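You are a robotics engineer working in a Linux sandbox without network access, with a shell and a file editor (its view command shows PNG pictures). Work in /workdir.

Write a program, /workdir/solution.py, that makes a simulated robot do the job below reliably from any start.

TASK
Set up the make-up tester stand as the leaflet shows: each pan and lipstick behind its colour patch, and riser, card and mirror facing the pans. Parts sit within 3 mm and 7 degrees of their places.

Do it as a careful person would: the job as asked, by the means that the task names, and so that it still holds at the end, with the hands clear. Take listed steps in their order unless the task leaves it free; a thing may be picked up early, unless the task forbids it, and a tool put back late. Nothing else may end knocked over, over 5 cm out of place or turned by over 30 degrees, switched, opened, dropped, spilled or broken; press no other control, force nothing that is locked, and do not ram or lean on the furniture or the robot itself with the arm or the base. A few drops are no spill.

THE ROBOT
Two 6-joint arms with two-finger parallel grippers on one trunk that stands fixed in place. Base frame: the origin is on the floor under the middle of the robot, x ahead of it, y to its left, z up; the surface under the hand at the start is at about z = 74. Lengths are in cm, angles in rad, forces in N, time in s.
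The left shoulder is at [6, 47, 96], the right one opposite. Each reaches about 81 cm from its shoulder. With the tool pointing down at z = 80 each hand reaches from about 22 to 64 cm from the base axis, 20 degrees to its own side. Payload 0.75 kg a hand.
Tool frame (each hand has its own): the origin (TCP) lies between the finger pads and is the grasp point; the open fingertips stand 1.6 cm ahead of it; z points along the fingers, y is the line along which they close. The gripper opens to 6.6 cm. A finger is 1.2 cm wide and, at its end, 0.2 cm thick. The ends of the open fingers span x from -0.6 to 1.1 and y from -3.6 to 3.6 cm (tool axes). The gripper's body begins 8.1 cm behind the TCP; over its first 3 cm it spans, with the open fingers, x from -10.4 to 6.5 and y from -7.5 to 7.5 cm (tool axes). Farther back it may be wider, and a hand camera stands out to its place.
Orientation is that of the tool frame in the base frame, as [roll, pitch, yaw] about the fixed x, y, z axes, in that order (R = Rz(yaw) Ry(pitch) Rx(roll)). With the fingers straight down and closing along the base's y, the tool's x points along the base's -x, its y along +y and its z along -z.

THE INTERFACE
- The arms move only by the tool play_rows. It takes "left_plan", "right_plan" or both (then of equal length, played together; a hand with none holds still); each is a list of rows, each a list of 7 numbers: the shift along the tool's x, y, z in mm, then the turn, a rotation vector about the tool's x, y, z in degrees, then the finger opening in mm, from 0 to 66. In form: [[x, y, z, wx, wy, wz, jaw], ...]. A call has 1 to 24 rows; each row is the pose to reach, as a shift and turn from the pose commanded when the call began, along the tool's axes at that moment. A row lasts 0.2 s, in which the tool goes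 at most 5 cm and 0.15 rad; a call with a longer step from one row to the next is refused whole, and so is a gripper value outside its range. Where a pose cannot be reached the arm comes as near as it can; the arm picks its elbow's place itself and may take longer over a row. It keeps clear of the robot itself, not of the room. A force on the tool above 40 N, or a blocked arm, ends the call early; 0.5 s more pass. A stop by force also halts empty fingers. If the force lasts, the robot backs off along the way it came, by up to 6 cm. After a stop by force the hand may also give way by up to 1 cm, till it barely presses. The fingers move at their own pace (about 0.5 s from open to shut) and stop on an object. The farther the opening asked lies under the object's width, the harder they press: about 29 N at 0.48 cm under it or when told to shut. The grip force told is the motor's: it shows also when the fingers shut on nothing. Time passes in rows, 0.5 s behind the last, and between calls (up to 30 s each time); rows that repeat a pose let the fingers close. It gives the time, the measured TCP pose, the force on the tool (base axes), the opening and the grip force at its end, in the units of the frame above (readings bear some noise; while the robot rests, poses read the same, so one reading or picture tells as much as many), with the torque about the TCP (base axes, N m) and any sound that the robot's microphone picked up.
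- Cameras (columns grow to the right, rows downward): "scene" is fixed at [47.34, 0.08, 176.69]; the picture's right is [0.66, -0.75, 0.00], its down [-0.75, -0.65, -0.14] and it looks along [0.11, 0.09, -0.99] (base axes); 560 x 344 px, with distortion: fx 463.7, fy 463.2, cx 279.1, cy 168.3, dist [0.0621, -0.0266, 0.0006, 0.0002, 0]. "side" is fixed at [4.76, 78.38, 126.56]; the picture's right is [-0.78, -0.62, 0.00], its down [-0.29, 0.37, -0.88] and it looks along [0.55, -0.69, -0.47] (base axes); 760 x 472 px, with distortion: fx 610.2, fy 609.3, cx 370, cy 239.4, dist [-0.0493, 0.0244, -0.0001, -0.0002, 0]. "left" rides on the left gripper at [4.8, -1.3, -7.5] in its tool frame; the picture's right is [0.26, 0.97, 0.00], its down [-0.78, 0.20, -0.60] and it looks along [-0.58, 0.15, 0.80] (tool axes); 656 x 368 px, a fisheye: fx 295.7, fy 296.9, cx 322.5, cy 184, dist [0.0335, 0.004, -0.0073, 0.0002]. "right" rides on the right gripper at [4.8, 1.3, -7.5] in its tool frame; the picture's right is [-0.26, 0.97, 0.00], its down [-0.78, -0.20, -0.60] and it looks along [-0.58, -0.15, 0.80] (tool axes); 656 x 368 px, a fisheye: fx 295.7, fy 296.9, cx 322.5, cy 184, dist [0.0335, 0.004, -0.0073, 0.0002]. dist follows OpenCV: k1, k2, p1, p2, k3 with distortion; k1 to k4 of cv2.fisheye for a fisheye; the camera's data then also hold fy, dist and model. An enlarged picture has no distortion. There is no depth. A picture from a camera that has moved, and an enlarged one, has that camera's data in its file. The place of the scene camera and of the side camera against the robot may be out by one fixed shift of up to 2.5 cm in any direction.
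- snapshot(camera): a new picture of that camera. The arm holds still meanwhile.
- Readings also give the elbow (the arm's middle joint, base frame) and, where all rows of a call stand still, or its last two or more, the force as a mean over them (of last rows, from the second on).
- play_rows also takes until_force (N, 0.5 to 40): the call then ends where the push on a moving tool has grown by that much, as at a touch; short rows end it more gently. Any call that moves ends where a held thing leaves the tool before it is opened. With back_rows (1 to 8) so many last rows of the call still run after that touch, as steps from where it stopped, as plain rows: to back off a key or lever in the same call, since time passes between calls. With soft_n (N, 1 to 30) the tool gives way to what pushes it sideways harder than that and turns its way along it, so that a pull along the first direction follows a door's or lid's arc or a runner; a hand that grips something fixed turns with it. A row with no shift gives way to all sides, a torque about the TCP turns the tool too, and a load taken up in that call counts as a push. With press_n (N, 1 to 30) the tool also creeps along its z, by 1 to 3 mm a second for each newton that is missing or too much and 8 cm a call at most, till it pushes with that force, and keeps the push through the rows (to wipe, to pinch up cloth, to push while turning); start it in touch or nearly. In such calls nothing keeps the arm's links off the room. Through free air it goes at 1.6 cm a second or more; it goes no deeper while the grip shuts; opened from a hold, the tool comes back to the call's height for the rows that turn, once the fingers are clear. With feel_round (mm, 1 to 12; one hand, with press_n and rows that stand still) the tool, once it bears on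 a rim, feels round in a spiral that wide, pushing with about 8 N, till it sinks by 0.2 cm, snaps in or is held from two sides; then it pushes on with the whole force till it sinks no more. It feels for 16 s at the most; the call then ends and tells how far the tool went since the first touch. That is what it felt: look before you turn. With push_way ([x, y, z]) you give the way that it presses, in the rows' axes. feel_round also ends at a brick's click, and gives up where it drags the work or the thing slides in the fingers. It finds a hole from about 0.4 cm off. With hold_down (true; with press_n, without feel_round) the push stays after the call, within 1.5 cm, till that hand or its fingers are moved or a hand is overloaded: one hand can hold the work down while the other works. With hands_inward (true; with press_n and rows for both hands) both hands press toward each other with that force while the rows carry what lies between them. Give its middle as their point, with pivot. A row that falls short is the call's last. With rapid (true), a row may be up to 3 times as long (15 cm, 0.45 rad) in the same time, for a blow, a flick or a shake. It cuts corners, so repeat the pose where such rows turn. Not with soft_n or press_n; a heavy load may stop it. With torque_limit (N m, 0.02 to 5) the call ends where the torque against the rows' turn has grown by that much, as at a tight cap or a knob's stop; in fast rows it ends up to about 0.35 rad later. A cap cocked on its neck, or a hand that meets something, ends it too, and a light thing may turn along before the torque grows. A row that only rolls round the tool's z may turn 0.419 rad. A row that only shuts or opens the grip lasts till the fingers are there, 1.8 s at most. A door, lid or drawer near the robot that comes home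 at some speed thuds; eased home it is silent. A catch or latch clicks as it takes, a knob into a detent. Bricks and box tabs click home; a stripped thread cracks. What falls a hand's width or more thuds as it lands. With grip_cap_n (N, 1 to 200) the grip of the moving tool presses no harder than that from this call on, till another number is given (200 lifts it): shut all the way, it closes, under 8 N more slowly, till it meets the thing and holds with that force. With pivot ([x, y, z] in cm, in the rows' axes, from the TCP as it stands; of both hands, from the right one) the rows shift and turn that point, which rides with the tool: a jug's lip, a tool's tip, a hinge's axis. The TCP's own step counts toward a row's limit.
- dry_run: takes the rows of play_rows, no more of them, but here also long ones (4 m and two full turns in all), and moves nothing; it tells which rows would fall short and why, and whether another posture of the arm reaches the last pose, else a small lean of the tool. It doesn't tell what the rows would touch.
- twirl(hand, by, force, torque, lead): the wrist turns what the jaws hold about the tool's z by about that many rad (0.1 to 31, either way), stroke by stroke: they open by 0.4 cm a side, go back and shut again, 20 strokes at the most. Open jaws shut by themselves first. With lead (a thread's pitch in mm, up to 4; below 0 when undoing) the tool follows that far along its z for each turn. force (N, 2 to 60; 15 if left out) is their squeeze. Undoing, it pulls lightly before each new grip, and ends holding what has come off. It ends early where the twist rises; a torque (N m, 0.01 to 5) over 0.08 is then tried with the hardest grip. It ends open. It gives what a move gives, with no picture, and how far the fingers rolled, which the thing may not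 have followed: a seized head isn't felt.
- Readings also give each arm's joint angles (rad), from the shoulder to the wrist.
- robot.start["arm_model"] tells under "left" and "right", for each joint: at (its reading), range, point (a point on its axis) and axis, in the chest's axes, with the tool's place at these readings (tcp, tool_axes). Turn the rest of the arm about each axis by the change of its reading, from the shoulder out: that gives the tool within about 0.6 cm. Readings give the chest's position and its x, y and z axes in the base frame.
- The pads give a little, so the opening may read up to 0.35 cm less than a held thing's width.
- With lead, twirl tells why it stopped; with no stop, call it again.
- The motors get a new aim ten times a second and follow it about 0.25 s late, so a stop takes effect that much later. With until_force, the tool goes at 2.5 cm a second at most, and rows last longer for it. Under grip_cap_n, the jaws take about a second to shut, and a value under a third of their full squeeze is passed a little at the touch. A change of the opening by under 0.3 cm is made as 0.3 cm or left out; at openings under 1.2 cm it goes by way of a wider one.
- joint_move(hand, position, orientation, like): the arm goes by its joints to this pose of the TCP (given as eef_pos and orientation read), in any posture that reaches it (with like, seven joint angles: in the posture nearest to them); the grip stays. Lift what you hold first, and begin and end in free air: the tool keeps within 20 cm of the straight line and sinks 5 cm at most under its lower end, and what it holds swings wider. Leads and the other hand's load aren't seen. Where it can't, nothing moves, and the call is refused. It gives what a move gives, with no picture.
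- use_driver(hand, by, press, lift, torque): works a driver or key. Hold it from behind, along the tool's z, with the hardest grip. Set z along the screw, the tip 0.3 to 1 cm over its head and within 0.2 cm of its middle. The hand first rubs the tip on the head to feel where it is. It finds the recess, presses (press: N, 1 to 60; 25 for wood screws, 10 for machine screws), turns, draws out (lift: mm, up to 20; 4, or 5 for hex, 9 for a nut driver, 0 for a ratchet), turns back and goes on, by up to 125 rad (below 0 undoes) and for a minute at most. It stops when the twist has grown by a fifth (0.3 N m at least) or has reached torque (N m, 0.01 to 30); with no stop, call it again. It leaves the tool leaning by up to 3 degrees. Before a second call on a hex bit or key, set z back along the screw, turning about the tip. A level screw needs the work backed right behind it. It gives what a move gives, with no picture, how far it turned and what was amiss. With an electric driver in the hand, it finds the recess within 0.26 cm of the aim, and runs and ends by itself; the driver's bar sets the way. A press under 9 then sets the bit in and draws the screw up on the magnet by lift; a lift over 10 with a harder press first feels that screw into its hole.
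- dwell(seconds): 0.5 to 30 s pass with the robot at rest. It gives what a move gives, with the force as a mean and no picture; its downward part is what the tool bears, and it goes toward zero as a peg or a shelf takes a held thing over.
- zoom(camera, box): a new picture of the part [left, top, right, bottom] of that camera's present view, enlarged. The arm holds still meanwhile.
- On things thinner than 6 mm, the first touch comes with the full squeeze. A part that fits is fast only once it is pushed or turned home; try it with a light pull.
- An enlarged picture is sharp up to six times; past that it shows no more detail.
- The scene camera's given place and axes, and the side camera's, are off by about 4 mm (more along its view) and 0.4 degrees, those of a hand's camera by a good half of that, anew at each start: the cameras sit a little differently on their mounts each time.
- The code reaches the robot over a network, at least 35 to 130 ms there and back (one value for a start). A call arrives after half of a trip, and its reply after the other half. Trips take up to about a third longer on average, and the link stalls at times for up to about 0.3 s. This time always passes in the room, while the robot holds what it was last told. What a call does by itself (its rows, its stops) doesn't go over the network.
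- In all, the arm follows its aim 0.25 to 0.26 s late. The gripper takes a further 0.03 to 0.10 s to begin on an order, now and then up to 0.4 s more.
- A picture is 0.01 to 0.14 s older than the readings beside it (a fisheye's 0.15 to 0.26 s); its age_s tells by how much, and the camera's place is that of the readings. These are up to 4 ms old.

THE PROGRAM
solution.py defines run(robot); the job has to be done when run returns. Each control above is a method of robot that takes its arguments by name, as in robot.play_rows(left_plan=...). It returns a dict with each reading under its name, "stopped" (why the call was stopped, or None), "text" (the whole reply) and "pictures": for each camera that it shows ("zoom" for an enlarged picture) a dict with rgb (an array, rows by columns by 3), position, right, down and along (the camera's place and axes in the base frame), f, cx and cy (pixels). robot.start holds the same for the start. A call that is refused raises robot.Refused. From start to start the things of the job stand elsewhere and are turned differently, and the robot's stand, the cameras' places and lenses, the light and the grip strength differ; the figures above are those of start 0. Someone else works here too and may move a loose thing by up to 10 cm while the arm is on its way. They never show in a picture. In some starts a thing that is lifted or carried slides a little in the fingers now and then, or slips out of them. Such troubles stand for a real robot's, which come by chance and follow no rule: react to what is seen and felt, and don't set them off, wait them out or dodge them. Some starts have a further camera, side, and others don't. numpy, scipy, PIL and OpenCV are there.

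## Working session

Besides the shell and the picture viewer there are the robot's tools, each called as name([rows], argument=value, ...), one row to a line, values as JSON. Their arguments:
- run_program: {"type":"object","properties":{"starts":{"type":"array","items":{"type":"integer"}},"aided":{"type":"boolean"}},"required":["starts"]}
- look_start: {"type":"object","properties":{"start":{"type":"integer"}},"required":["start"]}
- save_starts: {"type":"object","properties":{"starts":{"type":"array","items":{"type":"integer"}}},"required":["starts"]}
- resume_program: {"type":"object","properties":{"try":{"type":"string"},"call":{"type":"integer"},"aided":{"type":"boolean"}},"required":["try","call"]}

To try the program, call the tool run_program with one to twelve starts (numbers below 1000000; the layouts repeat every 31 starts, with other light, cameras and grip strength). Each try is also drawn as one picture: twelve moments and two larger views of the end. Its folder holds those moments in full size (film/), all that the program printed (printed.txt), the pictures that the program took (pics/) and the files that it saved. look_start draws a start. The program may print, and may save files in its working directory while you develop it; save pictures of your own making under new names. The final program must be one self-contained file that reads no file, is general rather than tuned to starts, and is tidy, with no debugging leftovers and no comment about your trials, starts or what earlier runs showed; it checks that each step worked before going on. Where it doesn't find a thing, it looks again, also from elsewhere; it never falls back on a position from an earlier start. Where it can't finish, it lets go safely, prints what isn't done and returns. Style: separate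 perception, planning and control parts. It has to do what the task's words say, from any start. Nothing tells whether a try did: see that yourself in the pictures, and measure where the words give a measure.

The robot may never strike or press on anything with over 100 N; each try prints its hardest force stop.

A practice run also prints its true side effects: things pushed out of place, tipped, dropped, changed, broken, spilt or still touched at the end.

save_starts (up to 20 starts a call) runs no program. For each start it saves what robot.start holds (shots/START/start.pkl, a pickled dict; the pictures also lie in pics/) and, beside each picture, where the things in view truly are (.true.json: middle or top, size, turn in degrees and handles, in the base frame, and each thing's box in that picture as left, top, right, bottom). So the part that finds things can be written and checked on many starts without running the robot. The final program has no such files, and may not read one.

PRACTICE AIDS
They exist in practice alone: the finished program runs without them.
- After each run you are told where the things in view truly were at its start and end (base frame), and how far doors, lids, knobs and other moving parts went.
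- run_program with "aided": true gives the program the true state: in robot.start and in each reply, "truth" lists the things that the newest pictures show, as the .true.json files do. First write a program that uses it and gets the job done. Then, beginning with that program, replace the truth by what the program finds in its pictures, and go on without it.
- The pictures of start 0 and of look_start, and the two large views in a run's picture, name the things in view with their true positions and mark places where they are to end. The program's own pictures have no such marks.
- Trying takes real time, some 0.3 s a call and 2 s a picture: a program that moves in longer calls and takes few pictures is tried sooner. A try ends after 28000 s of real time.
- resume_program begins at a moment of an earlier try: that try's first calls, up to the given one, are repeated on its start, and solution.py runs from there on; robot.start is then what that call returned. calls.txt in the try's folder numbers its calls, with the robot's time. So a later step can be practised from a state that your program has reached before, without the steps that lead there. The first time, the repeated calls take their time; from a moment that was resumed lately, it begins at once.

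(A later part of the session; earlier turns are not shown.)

```bash
cd /workdir; cat src/p70_job.py; cat tmp/full.py tmp/dev.py
```

```text
# ---------------------------------------------------------------------------
# The job
# ---------------------------------------------------------------------------

# Places on the table to look at, each with the slant of the look.
LOOKOUTS = [(51, 36, 35), (48, -8, 36), (58, -14, 40), (40, 14, 40), (56, -22, 42), (42, 36, 35), (40, -6, 35),
            (60, 38, 35), (62, -4, 30), (50, -18, 20), (48, 44, 20), (52, 2, 20), (36, 28, 20), (64, -22, 25)]
ABOVE_MOUTH = 0.35
NEAR, FAR = (14, 8, 4, 3), (24, 14, 8, 4, 3)


class Job:
    def __init__(self, robot):
        self.robot, self.scene = robot, Scene()
        self.arms = [Arm(robot, name) for name in ('left', 'right')]

    def other(self, arm):
        return self.arms[arm is self.arms[0]]

    def travel(self, arm, tool):
        goal = np.clip(arm.calibration.solve(tool), *arm.chain.limits.T)
        arm.sweep(route(arm, goal, Obstacles(room_bodies(self.scene) + self.other(arm).bodies())))

    def park(self, arm):
        """Takes the arm aside, to where its camera can watch the base."""
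        eye = np.array([31, -40 * arm.chain.side, 108])
        x, y, z = self.scene.base.place + (0, 0, 4) - eye
        sight = turned('z', math.degrees(math.atan2(y, x))) @ turned('y', math.degrees(math.atan2(math.hypot(x, y), z)))
        tool = shifted(*eye) @ sight @ turned('y', 15) @ shifted(*-arm.mount[:3, 3])
        if length(six_of(inverse(arm.pose) @ tool) * (1, 1, 1, 40, 40, 40)) > 4:
            self.travel(arm, tool)

    def take_in(self, view, arm, searches):
        """Brings all that is known up to date with a view; gives the fit of each thing that was expected in it."""
        fits = align(view, arm, self.scene, self.other(arm).bodies(), searches)
        search_all(view, self.scene, riders_of(arm))
        return fits

    def look(self, arm, points=None, searches=NEAR):
        view = arm.view(points)
        return view, self.take_in(view, arm, searches)

    def look_at(self, arm, place, slant):
        """Goes to see a place on the table from some way off."""
        self.park(self.other(arm))
        self.travel(arm, viewing(arm, (*place[:2], TABLE_Z), 36, slant))
        view, fits = self.look(arm, searches=FAR)
        check_fronts(view, self.scene, [part for part in self.scene.parts if part not in fits or fits[part].good],
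                     [*arm.bodies(), *self.other(arm).bodies()])
        return fits

    def watch(self, arm, part):
        """A close view of a part on or over the base from an arm that is parked."""
        around = np.array(list(itertools.product((-7, 7), (-7, 7), (-3, 7)))) + part.place
        return self.look(arm, around, FAR)[0]

    def look_at_load(self, arm, seat=None):
        """Finds the part in the arm's fingers; over a hole, with the other hand's camera too."""
        part, views = arm.load, [self.look(arm)[0]]
        if seat and seat.host:
            views.append(self.watch(self.other(arm), part))
            if seat.host.pose is None:
                raise Trouble(f'the {seat.host.root.name} is not where it was')
        return fit_part(views, part, play_in_fingers(part), [*self.scene.bodies(), *arm.bodies(loaded=False)])

    def survey(self):
        """Finds the base, calibrates both arms on it and finds all other things."""
        scene = self.scene
        for arm in self.arms:
            arm.sweep([arm.chain.solve(shifted(20, -58 * arm.chain.side, 102) @ turned('y', 180))])
        plain = self.robot.start['pictures']['scene']
        box = box_around(plain, carry(inverse(camera_pose(plain)), np.clip(WORK_AREA, (36, -10, 0), (74, 44, 200))))
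        view = View(self.robot.zoom(camera='scene', box=box)['pictures']['zoom'])
        play = moved_spread(spread(z=1.5, rx=0.3, ry=0.3), inverse(view.pose) @ shifted(*WORK_AREA.mean(0)))
        for thing in (scene.base, scene.leaflet):
            if fit := search(view, scene, thing, camera_spread=play if thing is scene.base else None):
                scene.settle(thing, fit.pose)
        for arm, slants in zip(self.arms, ((22, 10, 35), (48, 55, 42))):
            for slant in slants:
                target = (52, 15, TABLE_Z) if scene.base.pose is None else scene.base.place
                self.travel(arm, viewing(arm, target, 34, slant))
                view = arm.view()
                if anchor(view, arm, scene):
                    self.take_in(view, arm, NEAR)
                    break
            else:
                raise Trouble('the base was not found')
            self.park(arm)
        self.find_missing()

    def find_missing(self):
        """Looks at one place of the table after the other till all things are found, first where some were lost."""
        scene = self.scene
        near = [(*thing.place[:2], slant) for slant in (35, 20) for thing in scene.missing if thing.place is not None]
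        for x, y, slant in near + LOOKOUTS:
            if all(thing.sought for thing in scene.missing):
                return
            self.look_at(self.arms[int(y < 5)], (x, y), slant)
        for thing in scene.missing:
            thing.sought = True

    def find_front(self, part):
        """Looks at a part with a print from several places till it is clear which way it faces."""
        arms = sorted(self.arms, key=lambda arm: length(part.place - arm.chain.shoulder))
        for slant, arm in zip((42, 42, 30, 52), arms * 2):
            if part.shape.marks and part.pose is not None and part.front_evidence < 0.3:
                self.look_at(arm, part.place, slant)

    def locate(self, arm, part, doubt):
        """Looks at a part that the arm is about to take."""
        holder = part.parent if part.parent in self.arms else None
        loose = part if part.root is self.scene.base else part.root
        loose.doubt = max(loose.doubt, doubt)
        view, fits = self.look(arm)
        if holder:
            others = [*self.scene.bodies(), *arm.bodies(), *holder.bodies(loaded=False)]
            fits[part] = fit_part([view], part, spread(doubt, doubt, doubt, 1.5, 1.5, 1.5), others)
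        if part not in fits or not fits[part].good or part.pose is None:
            if holder is None and part.pose is not None:
                loose.lose()
                search_all(view, self.scene, riders_of(arm))
            raise Trouble(f'the {part.name} is not where it was')

    def take(self, arm, part, grasp):
        """Goes to the part and shuts the fingers on it."""
        opening = min(grasp.width + GRASP_ROOM, 6.6)
        arm.jaw = min(opening + 1, 6.6)
        for _ in range(3):
            self.travel(arm, part.pose @ grasp.entry @ shifted(z=-STANDOFF))
            self.locate(arm, part, 0.6)
            if length((inverse(arm.pose) @ part.pose @ grasp.entry)[:2, 3]) < 0.7:
                break
        try:
            arm.jaw = opening
            arm.home_in(part.pose @ grasp.entry @ shifted(z=-1.3 - 1.2 * bool(grasp.lean)), 0.3, 2)
            self.locate(arm, part, 0.3)
            arm.home_in(part.pose @ grasp.entry, 0.13)
            pose = part.pose @ grasp.tipping
            if grasp.lean:
                arm.straight(pose @ grasp.pose, 0.6)
            arm.set_jaw(0)
            if abs(arm.width + 0.07 - grasp.width) > 0.12 + 0.1 * grasp.width:
                raise Trouble(f'the fingers missed the {part.name}')
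        except Trouble:
            arm.let_go(opening)
            raise
        part.put(centred(pose, arm.pose, grasp), arm)
        arm.load, arm.grasp = part, grasp

    def pick(self, part, stop):
        self.park(self.other(stop.arm))
        part.offset = stop.seat.offset
        self.take(stop.arm, part, stop.grasp)
        stop.arm.straight(Seat(None, part.pose, stop.seat.depth).raised(stop.seat.depth + HOVER) @ inverse(part.offset))

    def hand_over(self, part, meeting):
        giver, taker = meeting.give.arm, meeting.take.arm
        self.travel(giver, meeting.pose @ inverse(part.offset))
        self.look_at_load(giver)
        part.offset = part.offset @ meeting.turn
        self.take(taker, part, meeting.take.grasp)
        giver.let_go(giver.grasp.width + GRASP_ROOM, STANDOFF + 2)
        self.park(giver)

    def line_up(self, arm, part, seat):
        """Brings the held part just over the seat, in steps from above so that the joints keep their way."""
        for _ in range(3):
            for height in (1.1, 0.7, ABOVE_MOUTH)[not seat.depth:]:
                arm.straight(seat.raised(seat.depth + height) @ inverse(part.offset))
            if not seat.depth:
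                return
            self.look_at_load(arm, seat)
            miss = inverse(seat.pose) @ part.pose
            print('   miss', miss[:3, 3].round(2), np.degrees(vector_of(miss)).round(1))
            if length(miss[:2, 3]) < 0.16 and length(vector_of(miss)) < 0.035:
                return
            arm.straight(seat.raised(seat.depth + 1.5) @ inverse(part.offset))

    def lower(self, arm, part, seat):
        """Lowers the lined-up part; where it bears on the rim, slides it about with a light touch. Tells whether it went in."""
        def press(aside, *heights):
            arm.glide([seat.raised(height) @ shifted(*aside) @ inverse(part.offset) for height in heights], 0.3, False)
            miss = (inverse(seat.pose) @ part.pose)[:3, 3]
            print('   sunk', np.round(aside, 2), miss.round(2))
            return miss[:2], miss[2]

        entered = max(seat.depth - 0.55, -0.12)
        aside, (place, height) = np.zeros(2), press((0, 0), seat.depth + 0.1, entered)
        toward = unit(carry(inverse(seat.pose), arm.chain.shoulder)[:2])
        for wanted in ([0.05 * toward, *(circle(0.2, 5) @ [toward, toward[::-1] * (-1, 1)])] if seat.depth else ()):
            if height < seat.depth - 0.29:
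                break
            aside = aside + wanted - place
            aside = wanted + (aside - wanted) / max(length(aside - wanted) / 0.3, 1)
            place, height = press(aside, entered)
        if seat.depth > 0.6 and height < seat.depth - 0.29:
            place, height = press(0.6 * place, -0.15)
        return height < min(max(0.25, 0.45 * seat.depth), 0.5)

    def set_down(self, part, stop):
        """Brings the held part to the seat and lets go of it there."""
        arm, seat = stop.arm, stop.seat
        self.travel(arm, seat.raised(seat.depth + HOVER) @ inverse(part.offset))
        self.look_at_load(arm, seat)
        slide = part.offset @ stop.grasp.pose
        if length(vector_of(slide)) > 0.15 or length(carry(slide, FINGERTIP) - FINGERTIP) > 0.6:
            raise Trouble(f'the {part.name} has slid in the fingers')
        try:
            for _ in range(4):
                self.line_up(arm, part, seat)
                if self.lower(arm, part, seat) and (not part.stand or self.is_in(arm, part, seat)):
                    break
                arm.straight(shifted(z=seat.depth + 1.5 - (part.pose - seat.pose)[2, 3]) @ arm.pose)
                self.look_at_load(arm, seat)
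            else:
                part.failed.add((arm, arm.grasp))
                raise Trouble(f'the {part.name} did not go in')
        except Trouble:
            arm.straight(shifted(z=seat.depth + HOVER) @ arm.pose)
            raise
        upright = min(part.turns, key=lambda turn: length(vector_of(inverse(part.home.pose @ turn) @ seat.pose)))
        part.seated = part.home.turned(upright) if seat.host is part.home.host else None
        part.put(seat.pose, seat.host)
        arm.let_go(stop.opening)
        if part.done:
            self.check_seats([part], [self.look(arm)[0], self.watch(self.other(arm), part)])

    def is_in(self, arm, part, seat):
        """Looks whether the held part is in its hole."""
        self.look_at_load(arm, seat)
        miss = inverse(seat.pose) @ part.pose
        print('   seen', miss[:3, 3].round(2), np.degrees(vector_of(miss)).round(1))
        return miss[2, 3] < 0.5 * seat.depth and lean_of(miss) < 5

    def check_seats(self, parts, views):
        """Judges from these views whether parts that were let go at their places sit there."""
        hands = [body for arm in self.arms for body in arm.bodies()]
        for part in parts:
            if part.done:
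                part.put(part.expected, part.parent)
                fit = fit_part(views, part, spread(0.15, 0.15, 0.2, 3, 3, 3 * (part.period > 45)), [*self.scene.bodies([part]), *hands])
                miss = inverse(part.expected) @ part.pose
                print('   left', part.name, miss[:3, 3].round(2), np.degrees(vector_of(miss)).round(1), f'{fit.share:.2f} {fit.fill:.2f}')
                part.doubt = 0.1

    def shed(self, arm):
        """Sets the arm's load down on the table."""
        part, tool = arm.load, shedding(self.scene, arm)
        if tool is not None:
            self.travel(arm, shifted(z=HOVER) @ tool)
            arm.straight(tool, free=False)
        part.lose()
        arm.let_go(arm.grasp.width + RELEASE_ROOM)

    def advance(self, part):
        """Takes a part to its place, or a stage nearer to it."""
        self.find_missing()
        if part.parent not in self.arms and part.pose is not None:
            self.find_front(part)
        if part.pose is None or part.home.host.pose is None:
            raise Trouble(f'the {part.name} or its place was not found')
        cost, steps = plan(self.scene, part, self.arms)
        if steps is None:
            if part.parent in self.arms:
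                self.shed(part.parent)
            raise Trouble(f'no way was found for the {part.name}')
        print(part.name, 'cost', round(cost, 2), [(s.arm.name, round(180 - lean_of(s.grasp.pose)), s.grasp.lean) for s in steps[:2]], len(steps), steps[1].seat.slant)
        if isinstance(steps[0], Stop):
            self.pick(part, steps[0])
        for meeting in steps[2:]:
            self.hand_over(part, meeting)
        self.set_down(part, steps[1])

    def install(self, part):
        """Tries several times to get a part to its place; the hands are empty afterwards."""
        part.root.sought = False
        for _ in range(8):
            if part.done or not getattr(part.home.host, 'done', True):
                break
            try:
                self.advance(part)
            except Trouble as trouble:
                print(f'Trouble: {trouble}.')
        if part.parent in self.arms:
            self.shed(part.parent)


def centred(pose, tool, grasp):
    """Where a part at pose comes to lie when the fingers shut on it: their faces bring its own in line."""
    held = inverse(tool) @ pose
    meant = inverse(grasp.pose)
    point = carry(grasp.pose, FINGERTIP)
    error = vector_of(held[:3, :3] @ meant[:3, :3].T) * (0, 1, 0)
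    rotation = rotation_of(error) @ meant[:3, :3]
    return tool @ rigid(rotation, carry(held, point) * (1, 0, 1) - rotation @ point)


def run(robot):
    job = Job(robot)
    try:
        job.survey()
        for part in job.scene.parts:
            job.install(part)
        for arm in job.arms:
            job.park(arm)
    except (Trouble, robot.Refused) as trouble:
        print(f'Stopped: {trouble}.')
    undone = [part.name for part in job.scene.parts if not part.done]
    print(f"Not in place: {', '.join(undone)}." if undone else 'All parts are in place.')
import sys; sys.path.insert(0,'/workdir/tmp')
from dev import *
import traceback
def run(robot):
    out=sys.stdout; sys.stdout=open('log.txt','w',buffering=1); t0=time.time()
    robot=Spy(robot); hook(robot)
    try: sol.run(robot)
    except Exception: traceback.print_exc(file=sys.stdout)
    sys.stdout.close(); sys.stdout=out
    L=open('log.txt').read().splitlines()
    print(f'{robot.n} calls {time.time()-t0:.0f}s cpu {time.process_time():.0f}',{k:round(v) for k,v in TIMES.items()},' | '.join([l.strip()[:90] for l in L if l.startswith('Trouble')][:8]+L[-1:]))
from dbg import *
import sol,time,os
NAMES={'base':'white tester base','riser':'black lipstick riser','big brush':'big blusher brush','slim brush':'slim eyeshadow brush'}
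def tname(n): return NAMES.get(n) or n.replace('rose','pink').replace(' pan',' eyeshadow pan').replace(' lipstick',' tester lipstick')
def short(n): return n.replace(' lipstick','L').replace(' pan','P')
TIMES={}
class Spy:
    def __init__(s,robot,n=0): s.r=robot; s.start=robot.start; s.Refused=robot.Refused; s.n=n
    def __getstate__(s): return {'n':s.n,'start':s.start}
    def __setstate__(s,d): s.__dict__.update(d)
    def __getattr__(s,k):
        if k.startswith('__') or k=='r': raise AttributeError(k)
        f=getattr(s.r,k)
        def g(**a):
            s.n+=1; t=time.time(); r=f(**a); TIMES[k]=TIMES.get(k,0)+time.time()-t; TIMES['n'+k]=TIMES.get('n'+k,0)+1
            if k=='zoom': s.pic=dict(r['pictures']['zoom'])
            elif r['stopped']: print('  STOPPED',s.n,r['stopped'],'|',repr(r['text'][-200:]))
            return r
        return g
def dump(name,obj):
    with open(name,'ab') as f: pickle.dump(obj,f)
def load(name):
    out=[]
    with open(name,'rb') as f:
        while True:
            try: out.append(pickle.load(f))
            except EOFError: return out
def hook(spy,save=True):
    old=sol.align; oldp=sol.fit_part; olds=sol.search_all; oldv=sol.View.__init__; oldi=sol.Job.install
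    def init(self,p):
        oldv(self,p); self.n=spy.n
        Image.fromarray(p['rgb']).save(f'r{spy.n:04d}.png',compress_level=1); dump('cams.pkl',(spy.n,{k:v for k,v in p.items() if k!='rgb'}))
    sol.View.__init__=init
    def show(view,bodies,others,tag):
        if save and tag=='s': Image.fromarray(overlay(view,bodies,[TABLE,*others])).save(f'o{view.n:04d}{tag}.jpg',quality=88)
    def align(view,arm,scene,others=(),*a,**k):
        before=arm.pose; t=time.time()
        fits=old(view,arm,scene,others,*a,**k)
        d=six_of(inverse(before)@arm.pose)
        print(f'  look {view.n} {arm.name[0]} {length(d[:3]):.2f}cm {np.degrees(length(d[3:])):.1f}d',' '.join(f"{short(t.name)}:{f.share:.1f}/{f.fill:.1f}/{f.seen}" for t,f in fits.items() if f.seen>=30 and (not f.good or t is scene.base)),f'{time.time()-t:.1f}s')
        dump('looks.pkl',dict(n=view.n,riders=[p for s,p in arm.bodies()],arm=arm.name,cam=view.pose,tool=arm.pose,width=arm.width,load=arm.load and (arm.load.name,arm.load.pose),fits={t.name:(f.pose,f.seen,f.share,f.fill) for t,f in fits.items()}))
        show(view,[(t.shape,f.pose) for t,f in fits.items()],[*arm.bodies(),*others],'')
        return fits
    def fit_part(views,part,play,others):
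        before=part.pose; f=oldp(views,part,play,others); d=six_of(inverse(before)@f.pose)
        print(f'  part {[v.n for v in views]} {f.share:.2f}/{f.fill:.2f}/{f.seen}',d[:3].round(2),np.degrees(d[3:]).round(1))
        dump('looks.pkl',dict(part=part.name,ns=[v.n for v in views],pose=f.pose,before=before))
        for v in views: show(v,[(part.shape,f.pose)],others,'p')
        return f
    def search_all(view,scene,riders=()):
        if not scene.missing: return
        t=time.time(); m=scene.missing; olds(view,scene,riders); new=[x for x in m if x.pose is not None]
        print('  found',view.n,' '.join(f'{short(x.name)}({x.pose[0,3]:.1f},{x.pose[1,3]:.1f},{yaw_of(x.pose):.0f})' for x in new),f'{time.time()-t:.1f}s')
        show(view,scene.bodies(),[(s,view.pose@p) for s,p in riders],'s')
    def install(job,part):
        if not part.done:
            print('==',part.name,'call',spy.n,flush=True); pickle.dump(job,open(f'job{spy.n}.pkl','wb'))
        return oldi(job,part)
    oldf=sol.Arm.follow
    def follow(arm,path,free=True):
        rec=dict(n=spy.n+1,arm=arm.name,start=arm.joints,goal=np.array(path[-1]),before=arm.ways,free=free,rows=len(path),load=arm.load and arm.load.name,slack=arm.band.slack.copy())
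        oldf(arm,path,free); rec.update(end=arm.joints,ways=arm.ways,state=arm.calibration.state.copy(),width=arm.width); dump('moves.pkl',rec)
    sol.Arm.follow=follow
    sol.align=align; sol.fit_part=fit_part; sol.search_all=search_all; sol.Job.install=install
def resumed(robot,path):
    job=pickle.load(open(path,'rb')); spy=job.robot; spy.r=robot; spy.Refused=robot.Refused; hook(spy); return job
```

```bash
cd /workdir; cat src/p50_planning.py
```

```text
# ---------------------------------------------------------------------------
# Planning
# ---------------------------------------------------------------------------

STANDOFF, HOVER = 6.0, 2.0
GRASP_ROOM, RELEASE_ROOM = 2.0, 0.7
MEETING_AT = (40, 0, 99)
BLOCKED = 100.0


def room_bodies(scene, without=()):
    wall = [] if scene.leaflet.pose is None else [(WALL, scene.leaflet.pose)]
    return [TABLE, TRUNK, *wall, *scene.bodies(without)]


class Obstacles:
    """Bodies to keep clear of."""

    def __init__(self, bodies):
        self.bodies = bodies
        self.middles = np.array([carry(pose, shape.middle) for shape, pose in bodies])
        self.radii = np.array([shape.radius for shape, _ in bodies])

    def crowding(self, shape, pose, least, ample):
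        """A cost for each body that comes nearer to the shape than ample; BLOCKED if nearer than least."""
        near = length(self.middles - carry(pose, shape.middle)) < self.radii + shape.radius + ample
        gaps = np.array([gap_between(shape, pose, *self.bodies[index], ample) for index in np.flatnonzero(near)])
        return (((ample - gaps) / (ample - least)) ** 2 + BLOCKED * (gaps < least)).sum()

    def hand_cost(self, arm, tool, opening, finger_room=(0.02, 0.7)):
        return (self.crowding(finger_shape(round(opening, 1)), tool, *finger_room)
                + self.crowding(palm_shape(arm.chain.side), tool, 0.4, 2.5))

    def arm_cost(self, arm, joints, opening, finger_room=(0.02, 0.7)):
        forearm, tool = arm.calibration.frames(joints)
        return self.hand_cost(arm, tool, opening, finger_room) + self.crowding(FOREARM, forearm, 1, 3)


def strain(arm, tools):
    """A cost of coming near the joints' limits at these poses of the tool; BLOCKED if one is out of reach."""
    room = math.inf
    for tool in tools:
        room = min(room, arm.chain.room(arm.calibration.solve(tool)))
        if room < 0:
            return BLOCKED
    return 8 * max(0.35 - room, 0) ** 2


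class Stop:
    """An arm picks a part up from a seat, or sets it down there."""

    def __init__(self, arm, grasp, seat, picking, obstacles):
        self.arm, self.grasp, self.seat, self.obstacles = arm, grasp, seat, obstacles
        self.opening = min(grasp.width + (GRASP_ROOM if picking else RELEASE_ROOM), 6.6)
        entry, holding = (seat.pose @ grasp.entry, seat.turned(grasp.tipping)) if picking else (seat.pose @ grasp.pose, seat)
        self.tools = [entry, holding.raised(seat.depth + HOVER) @ grasp.pose, entry @ shifted(z=-STANDOFF)]
        self.strain = strain(arm, self.tools) + seat.slant / 4

    def cost(self):
        cost = self.strain
        for tool, opening, weight in zip(self.tools, (self.opening, self.grasp.width, self.opening), (1, 0.5, 0.5)):
            if cost < BLOCKED:
                crowding = self.obstacles.arm_cost(self.arm, self.arm.calibration.solve(tool), opening)
                cost += crowding if crowding >= BLOCKED else weight * crowding
        return cost


@dataclass
class Hold:
    """An arm holds the part already."""
    arm: object
    grasp: Grasp
    strain = cost = 0.0


def stops(hands, part, seat, picking, obstacles):
    """For each (arm, grasp) of hands that reaches the seat, its stops: one for each way in which the part may lie there."""
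    seats = [seat.turned(turn) for turn in part.turns]
    if not picking:
        seats = [one.slanted(slant) for one in seats for slant in part.slants]
    every = {hand: [Stop(*hand, one, picking, obstacles) for one in seats] for hand in hands}
    return {hand: near for hand, options in every.items() if (near := [stop for stop in options if stop.strain < BLOCKED])}


def cheapest(options, trials=60):
    """The cost and the steps of the cheapest of options, which lists (fixed cost, steps); BLOCKED and None if none is free."""
    best, best_cost = None, BLOCKED
    for bound, fixed, steps in sorted(((fixed + sum(step.strain for step in steps), fixed, steps)
                                       for fixed, steps in options), key=lambda entry: entry[0]):
        trials -= best is not None
        if bound >= best_cost or trials < 0:
            break
        cost = fixed
        for step in steps:
            cost += step.cost if cost < best_cost else 0
        if cost < best_cost:
            best, best_cost = steps, cost
    return best_cost, best


def direct_leg(picks, places, trials=60):
    """The best pick and place with the same arm and grasp."""
    return cheapest([(grasp.cost, (pick, place)) for arm, grasp in picks
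                     for pick in picks[arm, grasp] for place in places.get((arm, grasp), ())], trials)


def free_stops(options, count=50):
    """The best free stop of each arm and grasp, for the cheapest of them."""
    best = (cheapest([(0, (stop,)) for stop in some], 2)[1] for some in options.values())
    return sorted((steps[0] for steps in best if steps), key=lambda stop: stop.cost + stop.grasp.cost)[:count]


def free_spots(scene, obstacles, cost):
    """The places on the table with room for a part, the cheapest first."""
    table = ConvexHull(np.vstack(list(scene.trodden.values()))).equations
    spots = [spot for spot in np.mgrid[24:84:2.5, -36:60:2.5].reshape(2, -1).T if (table[:, :2] @ spot + table[:, 2]).max() < -1.5]
    return (spot for spot in sorted(spots, key=cost) if obstacles.crowding(SPOT, standing(*spot, 0), 0.1, 0.2) == 0)


def table_leg(scene, part, picks, places, obstacles):
    """The best pick and place that leave the part on the table where it can be taken straight to its place."""
    def remoteness(spot):
        return 0.1 * length(spot - part.pose[:2, 3]) + sum(
            min((max(length(spot - arm.chain.shoulder[:2]) - 50, 0) ** 2 / 20 for arm, _ in hands), default=0)
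            for hands in (picks, places))

    best_cost, best = BLOCKED, None
    for count, spot in enumerate(itertools.islice(free_spots(scene, obstacles, remoteness), 12)):
        for yaw in range(count * 20 % 45, part.period, 45):
            seat = Seat(None, standing(*spot, yaw))
            if obstacles.crowding(part.shape, seat.raised(0.6), 0.3, 0.5) == 0:
                first, leg = direct_leg(picks, stops(picks, part, seat, False, obstacles), 5)
                second = direct_leg(stops(places, part, seat, True, obstacles), places, 5)[0] if leg else 0
                if first + second < best_cost:
                    best_cost, best = first + second, leg
        if best_cost < 1.5 + 0.5 * count:
            break
    return best_cost, best


def shedding(scene, arm):
    """A pose of the tool in which its load, as it hangs now, just touches a free spot of the table; or None."""
    part, obstacles = arm.load, Obstacles(room_bodies(scene))
    x, y, _ = carry(part.pose, part.shape.middle)
    drop = TABLE_Z + 0.1 - carry(part.pose, part.shape.points)[:, 2].min()
    for spot in free_spots(scene, obstacles, lambda spot: length(spot - (x, y))):
        tool = shifted(*spot - (x, y), drop) @ arm.pose
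        if strain(arm, [tool, shifted(z=HOVER) @ tool]) + obstacles.hand_cost(arm, tool, arm.grasp.width + RELEASE_ROOM) \
                + obstacles.crowding(part.shape, tool @ part.offset, 0.05, 0.1) < BLOCKED:
            return tool
    return None


class Meeting:
    """The arm of one stop hands a part over to that of another, which takes it turned about its axis by turn."""
    strain = 0.0

    def __init__(self, give, take, turn, poses, strains):
        self.give, self.take, self.turn, self.poses, self.strains = give, take, turn, poses, strains
        self.pose = None

    def cost(self):
        give, take = self.give, self.take
        cost = 0
        for back in (0, STANDOFF / 2):
            for staying, moving, frame in ((give, take, self.turn), (take, give, inverse(self.turn))):
                hand = Obstacles([(shape, staying.grasp.pose)
                                  for shape in (finger_shape(round(staying.grasp.width, 1)), palm_shape(staying.arm.chain.side))])
                tool = frame @ moving.grasp.pose @ shifted(z=-back)
                cost += hand.hand_cost(moving.arm, tool, moving.grasp.width + GRASP_ROOM, (0.5, 2.5))
                if cost >= BLOCKED:
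                    return cost
        costs = (self.strains(give.arm, give.grasp, 0) + self.strains(take.arm, take.grasp, round(yaw_of(self.turn)))
                 + [lean_of(pose) / 60 for pose in self.poses])
        self.pose = self.poses[np.argmin(costs)]
        return cost / 2 + costs.min()


def passing_leg(part, picks, places):
    """The best pick by one arm, place by the other and meeting of the two."""
    poses = [standing(*MEETING_AT[:2], yaw, MEETING_AT[2]) @ turned('x', nod) @ turned('y', sway) @ shifted(*-part.shape.middle)
             for yaw in range(0, 360, 30) for nod in (-35, 0, 35) for sway in (-35, 0, 35)]

    @functools.cache
    def strains(arm, grasp, yaw):
        tools = [pose @ turned('z', yaw) @ grasp.pose for pose in poses]
        return np.array([strain(arm, [tool, tool @ shifted(z=-STANDOFF - 2)]) + 0.1 * abs(arm.calibration.solve(tool)[3])
                         for tool in tools])

    return cheapest([(sum(stop.grasp.cost + stop.cost - stop.strain for stop in (give, take)),
                      (give, take, Meeting(give, take, turn, poses, strains)))
                     for give, take in itertools.product(free_stops(picks), free_stops(places))
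                     if give.arm is not take.arm for turn in part.turns[::2]], 150)


def plan(scene, part, arms):
    """The next steps for a part: a pick or a hold, a place, and maybe a meeting between them. None if there is no way."""
    obstacles = Obstacles(room_bodies(scene, [part, *scene.load(part)]))
    hands = [(arm, grasp) for arm in arms for grasp in part.grasps if (arm, grasp) not in part.failed]
    if part.parent in arms:
        hand = (part.parent, Grasp(inverse(part.offset), part.parent.grasp.width, 0))
        picks = {hand: [Hold(*hand)]}
        hands += [hand] * ((part.parent, part.parent.grasp) not in part.failed)
    else:
        picks = stops(hands, part, part.seat, True, obstacles)
    cost, steps = direct_leg(picks, stops([hand for hand in hands if hand in picks], part, part.home, False, obstacles))
    if cost > 3.5:
        places = stops([(arm, grasp) for arm, grasp in hands if not grasp.lean], part, part.home, False, obstacles)
        other_cost, other = passing_leg(part, picks, places) if part.stand else table_leg(scene, part, picks, places, obstacles)
        if other_cost + 1.5 < cost:
            cost, steps = other_cost, other
    return cost, steps


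def route(arm, goal, obstacles):
    """Postures that lead from where the arm is to the joints goal, raised and drawn back as far as is needed."""
    def aside(joints, rise, back):
        tool = arm.calibration.frames(joints)[1]
        inward = unit((arm.chain.shoulder - tool[:3, 3]) * (1, 1, 0))
        return np.clip(arm.calibration.solve(shifted(*back * inward + (0, 0, rise)) @ tool), *arm.chain.limits.T)

    def cost_at(joints):
        cost = obstacles.arm_cost(arm, joints, arm.width if arm.load else max(arm.width, arm.jaw), (0.1, 1.5))
        if arm.load:
            cost += obstacles.crowding(arm.load.shape, arm.calibration.frames(joints)[1] @ arm.load.offset, 0.2, 1.8)
        return cost

    best, best_cost = None, math.inf
    for rise, back in sorted(itertools.product((0, 3, 6, 10, 15, 21), (0, 5, 11)), key=sum):
        corners = [arm.joints, aside(arm.joints, rise, back), aside(goal, rise, back), goal] if rise + back else [arm.joints, goal]
        cost = 0.04 * (rise + back)
        for joints in (start + share * (end - start) for start, end in zip(corners, corners[1:])
                       for share in np.linspace(0, 1, int(arm.chain.travel(start, end) / 2.5) + 2)[1:]):
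            cost += max(cost_at(joints) - 0.2, 0) if cost < best_cost else 0
        if cost < best_cost:
            best, best_cost = corners[1:], cost
    return best


def viewing(arm, target, distance, slant):
    """The tool's pose from which its camera sees the target, looking down at it by slant from the plumb line."""
    ahead = np.subtract(target, arm.chain.shoulder)
    sight = turned('z', math.degrees(math.atan2(ahead[1], ahead[0]))) @ turned('y', 180 - slant)
    return shifted(*target) @ sight @ shifted(z=-distance) @ turned('y', 12) @ shifted(*-arm.mount[:3, 3])
```

```bash
cd /workdir; cat tmp/ctl.py tmp/ed.py; cat tmp/off.py; ls runs | tail -12
```

```text
import sys; sys.path.insert(0,'/workdir/tmp')
from off import *
import glob
R=[]
for d in sorted(glob.glob('/workdir/runs/%03d_start*'%int(sys.argv[1]))):
    fs=glob.glob(d+'/job*.pkl')
    if not fs: continue
    job=pickle.load(open(fs[0],'rb')); ch={a.name:a.chain for a in job.arms}; prev={}
    for m in load(d+'/moves.pkl'):
        c=ch[m['arm']]; m['c']=c; m['d']=d; m['trav']=c.travel(m['start'],m['goal']); m['short']=m['goal']-m['end']
        m['err']=carry(c.tool(m['end']),FINGERTIP)-carry(c.tool(m['goal']),FINGERTIP); m['prev']=prev.get(m['arm']); prev[m['arm']]=m
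        R.append(m)
def torques(c,q):
    f,t=c.frames(q); w=f[:3,3]; el=w-c.forearm*f[:3,2]; out=about_z(c.side*q[0])[:,0]
    ax5=f[:3,1]; ax4=f[:3,2]; lever=np.cross(t[:3,2],(0,0,-1))
    return np.array([(el-c.shoulder)@out,(w-el)@out,20*t[:3,2]@out,20*lever@ax4,20*lever@ax5])
if __name__=='__main__':
  for lo,hi in ((0,1),(1,3),(3,8),(8,20),(20,200)):
    S=[m for m in R if m['free'] and lo<=m['trav']<hi]; e=np.array([m['err'] for m in S]); L=length(e)
    print(lo,hi,len(S),'xy',np.percentile(length(e[:,:2]),(50,90,99)).round(2),'z',np.percentile(abs(e[:,2]),(50,90,99)).round(2),'all max',np.sort(L)[-4:].round(2))
  S=[m for m in R if m['free'] and m['trav']>8 and m['prev'] and m['prev']['free'] and length(m['err'])<2.5]
  for j in range(6):
    T=[m for m in S if m['ways'][j]!=0]
    X=np.array([np.r_[torques(m['c'],m['goal'])-torques(m['c'],m['start']),10*(m['ways'][j]*torques(m['c'],m['goal'])[:2].sum()-m['before'][j]*torques(m['c'],m['start'])[:2].sum())/50,10*(m['ways'][j]-m['before'][j])] for m in T]); y=np.array([m['short'][j] for m in T])*1000
    b=np.linalg.lstsq(X,y,rcond=None)[0]; print(j,len(T),y.std().round(1),(y-X@b).std().round(1),b.round(3))
  for d in sorted({m['d'] for m in R}):
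    for a in ('left','right'): print(d[-7:],a,(1000*np.mean([m['slack'] for m in R if m['d']==d and m['arm']==a][-30:],0)).round(1))
def sub(f,a,b,n=1):
    f=f if '/' in f else __import__('glob').glob(f'/workdir/src/{f}*.py')[0]
    s=open(f).read(); assert s.count(a)>=1,(f,a); open(f,'w').write(s.replace(a,b) if n==0 else s.replace(a,b,n))
from dev import *
def views(d):
    "yield (n, View with final pose, riders world bodies, look record)"
    cams=dict(load(d+'/cams.pkl'))
    for r in load(d+'/looks.pkl'):
        if 'cam' not in r: continue
        p=dict(cams[r['n']]); p['rgb']=np.asarray(Image.open(f"{d}/r{r['n']:04d}.png"))
        v=sol.View(p); v.pose=r['cam']; v.n=r['n']
        side=-1 if r['arm']=='left' else 1
        yield r,v,[(palm_shape(side),r['riders'][1]),(finger_shape(round(r['width'],1)),r['riders'][2])]
def getview(run,st,n):
    for r,v,b in views(f'/workdir/runs/{run:03d}_start{st}'):
        if r['n']==n: return r,v,b
def crop(v,point,half,size=400,bodies=(),others=()):
    u=v.pixels(np.array(point,float)[None])[0]; s=size/(2*half)
    im=overlay(v,bodies,others,scale=s) if len(bodies) else cv2.resize(np.uint8(255*np.clip(v.image/1.25,0,1)**0.8),None,fx=s,fy=s,interpolation=cv2.INTER_CUBIC)
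    im=np.pad(im,((size,size),(size,size),(0,0))); x,y=np.clip((u*s+size-size/2).astype(int),0,im.shape[0]-size)
    return im[y:y+size,x:x+size]
def rawview(run,st,n):
    d=f'/workdir/runs/{run:03d}_start{st}'; p=dict(dict(load(d+'/cams.pkl'))[n]); p['rgb']=np.asarray(Image.open(f"{d}/r{n:04d}.png")); v=sol.View(p); v.n=n
    return v
def jobat(run,st,n):
    import glob
    fs=sorted(glob.glob(f'/workdir/runs/{run:03d}_start{st}/job*.pkl'),key=lambda f:int(f.split('job')[-1][:-4]))
    return pickle.load(open([f for f in fs if int(f.split('job')[-1][:-4])<=n][-1],'rb'))
def loud():
    old=sol.fit_shapes
    def f(views,fits,*a,**k):
        p=fits[0].pose; r=old(views,fits,*a,**k); x=fits[0]
        print(f'   try ({p[0,3]:.1f},{p[1,3]:.1f},{yaw_of(p):.0f}) -> ({x.pose[0,3]:.1f},{x.pose[1,3]:.1f},{yaw_of(x.pose):.0f}) seen {x.seen} share {x.share:.2f} shown {x.shown:.2f} fill {x.fill:.2f}'); return r
    sol.fit_shapes=f
016_start22
016_start25
016_start3
016_start30
017_start0
018_start0
019_start2
019_start22
019_start25
019_start3
019_start4
019_start7
```

```bash
cd /workdir; python3 tmp/ctl.py 19
```

```text
0 1 312 xy [0.08 0.16 0.25] z [0.08 0.25 0.56] all max [0.56 0.57 0.73 0.73]
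1 3 297 xy [0.1  0.21 0.48] z [0.09 0.58 1.2 ] all max [1.28 1.34 1.42 1.56]
3 8 217 xy [0.11 0.24 0.46] z [0.13 0.4  1.48] all max [1.34 1.56 3.52 3.64]
8 20 59 xy [0.13 0.22 0.35] z [0.21 0.45 0.72] all max [0.67 0.71 0.72 0.78]
20 200 335 xy [0.15 0.31 0.55] z [0.32 0.92 1.3 ] all max [1.4  1.47 1.52 1.73]
0 383 4.2 4.1 [-0.01  0.03  0.07 -0.02  0.03 -0.22  0.21]
1 384 11.4 6.4 [-0.48 -0.28 -0.11  0.05  0.16  0.9  -0.67]
2 384 6.8 6.5 [-0.01 -0.48  0.24 -0.1   0.04  0.07 -0.06]
3 383 10.7 9.1 [-0.25  0.77 -0.64  0.06  0.11 -0.13  0.13]
4 383 5.7 5.3 [ 0.06  0.11 -0.23  0.05 -0.18  0.1  -0.12]
5 383 8.5 7.9 [ 0.04 -0.23  0.2   0.02 -0.12 -0.62  0.55]
_start2 left [ 1.9 19.5  6.6  3.   3.7  3.5]
_start2 right [ 2.7 21.4  6.9  2.9  2.9  3.2]
start22 left [ 1.9 19.9  5.3  3.5  3.5  1.8]
start22 right [ 2.  21.1  7.3  2.3  3.1  2.3]
_start3 left [ 2.2 16.9  4.5  2.5  3.   1.7]
_start3 right [ 2.1 20.   6.5  2.3  4.   2.7]
_start4 left [ 1.9 20.8  5.7  2.9  2.5  2.2]
_start4 right [ 2.3 22.9  7.2  2.9  3.4  2.9]
_start7 left [ 2.5 19.5  6.5  2.   2.6  2.6]
_start7 right [ 2.5 19.2  5.2  3.7  3.   3.7]
```

```bash
cd /workdir; grep -h -E "left (card|mirror|big|slim)" runs/019_start*/log.txt runs/017_start0/log.txt; grep -h "^card cost" runs/019_start*/log.txt
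```

```text
   left mirror [ 0.11 -0.04 -0.01] [-0.2 -1.3 -0.2] 0.65 0.88
   left big brush [ 0.04 -0.07  0.02] [-0.2 -0.1  0. ] 0.74 0.95
   left slim brush [-0.12 -0.01  0.03] [0.2 1.1 0. ] 0.80 0.87
   left card [-0.01  0.11  0.1 ] [ 3.  -0.4 -0.2] 0.76 0.91
   left mirror [ 0.01 -0.02  0.04] [-1.4  1.6 -0.6] 0.84 0.91
   left big brush [0.12 0.04 0.02] [ 0.5 -0.3 -0. ] 0.77 0.97
   left slim brush [0.01 0.02 0.02] [-0.   0.5 -0. ] 0.73 0.95
   left mirror [ 0.09 -0.03 -0.01] [-0.4 -1.8  0.1] 0.69 0.94
   left big brush [0.13 0.02 0.01] [ 0.4 -0.2  0. ] 0.74 0.96
   left slim brush [-0.    0.04 -0.  ] [-0.1  0.1  0. ] 0.82 0.92
   left card [-0.05  0.07  0.04] [ 2.5 -2.6 -0.1] 0.59 0.77
   left mirror [-0.05 -0.01  0.04] [-1.7  0.4  0.1] 0.67 0.89
   left big brush [ 0.13 -0.04  0.07] [-0.3 -0.2 -0. ] 0.64 0.98
   left slim brush [0.   0.03 0.05] [ 0.3 -1.5  0. ] 0.77 0.91
   left card [-0.02  0.07  0.09] [-0.2 -0.6 -0.2] 0.66 0.93
   left mirror [-0.01  0.03 -0.16] [-0.2 -1.6 -0.1] 0.59 0.88
   left big brush [ 0.04 -0.08  0.03] [-0.3  0.1 -0. ] 0.74 0.97
   left slim brush [-0.07  0.03  0.03] [-0.2 -1.   0. ] 0.80 0.84
card cost 4.78 [('right', 15, 35), ('left', 45, 0.0)] 3 0
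card cost 6.4 [('right', 0, 42), ('left', 60, 0.0)] 3 0
card cost 6.75 [('right', 0, 35), ('left', 45, 0.0)] 3 3
card cost 6.71 [('right', 0, 35), ('left', 45, 0.0)] 3 3
card cost 1.29 [('right', 30, 0.0), ('left', 30, 0.0)] 3 0
card cost 3.57 [('right', 60, 0.0), ('left', 45, 0.0)] 3 3
card cost 1.32 [('left', 43, 0.0), ('left', 43, 0.0)] 2 3
card cost 1.14 [('right', 30, 0.0), ('left', 30, 0.0)] 3 0
card cost 0.04 [('left', 32, 0.0), ('left', 32, 0.0)] 2 0
```

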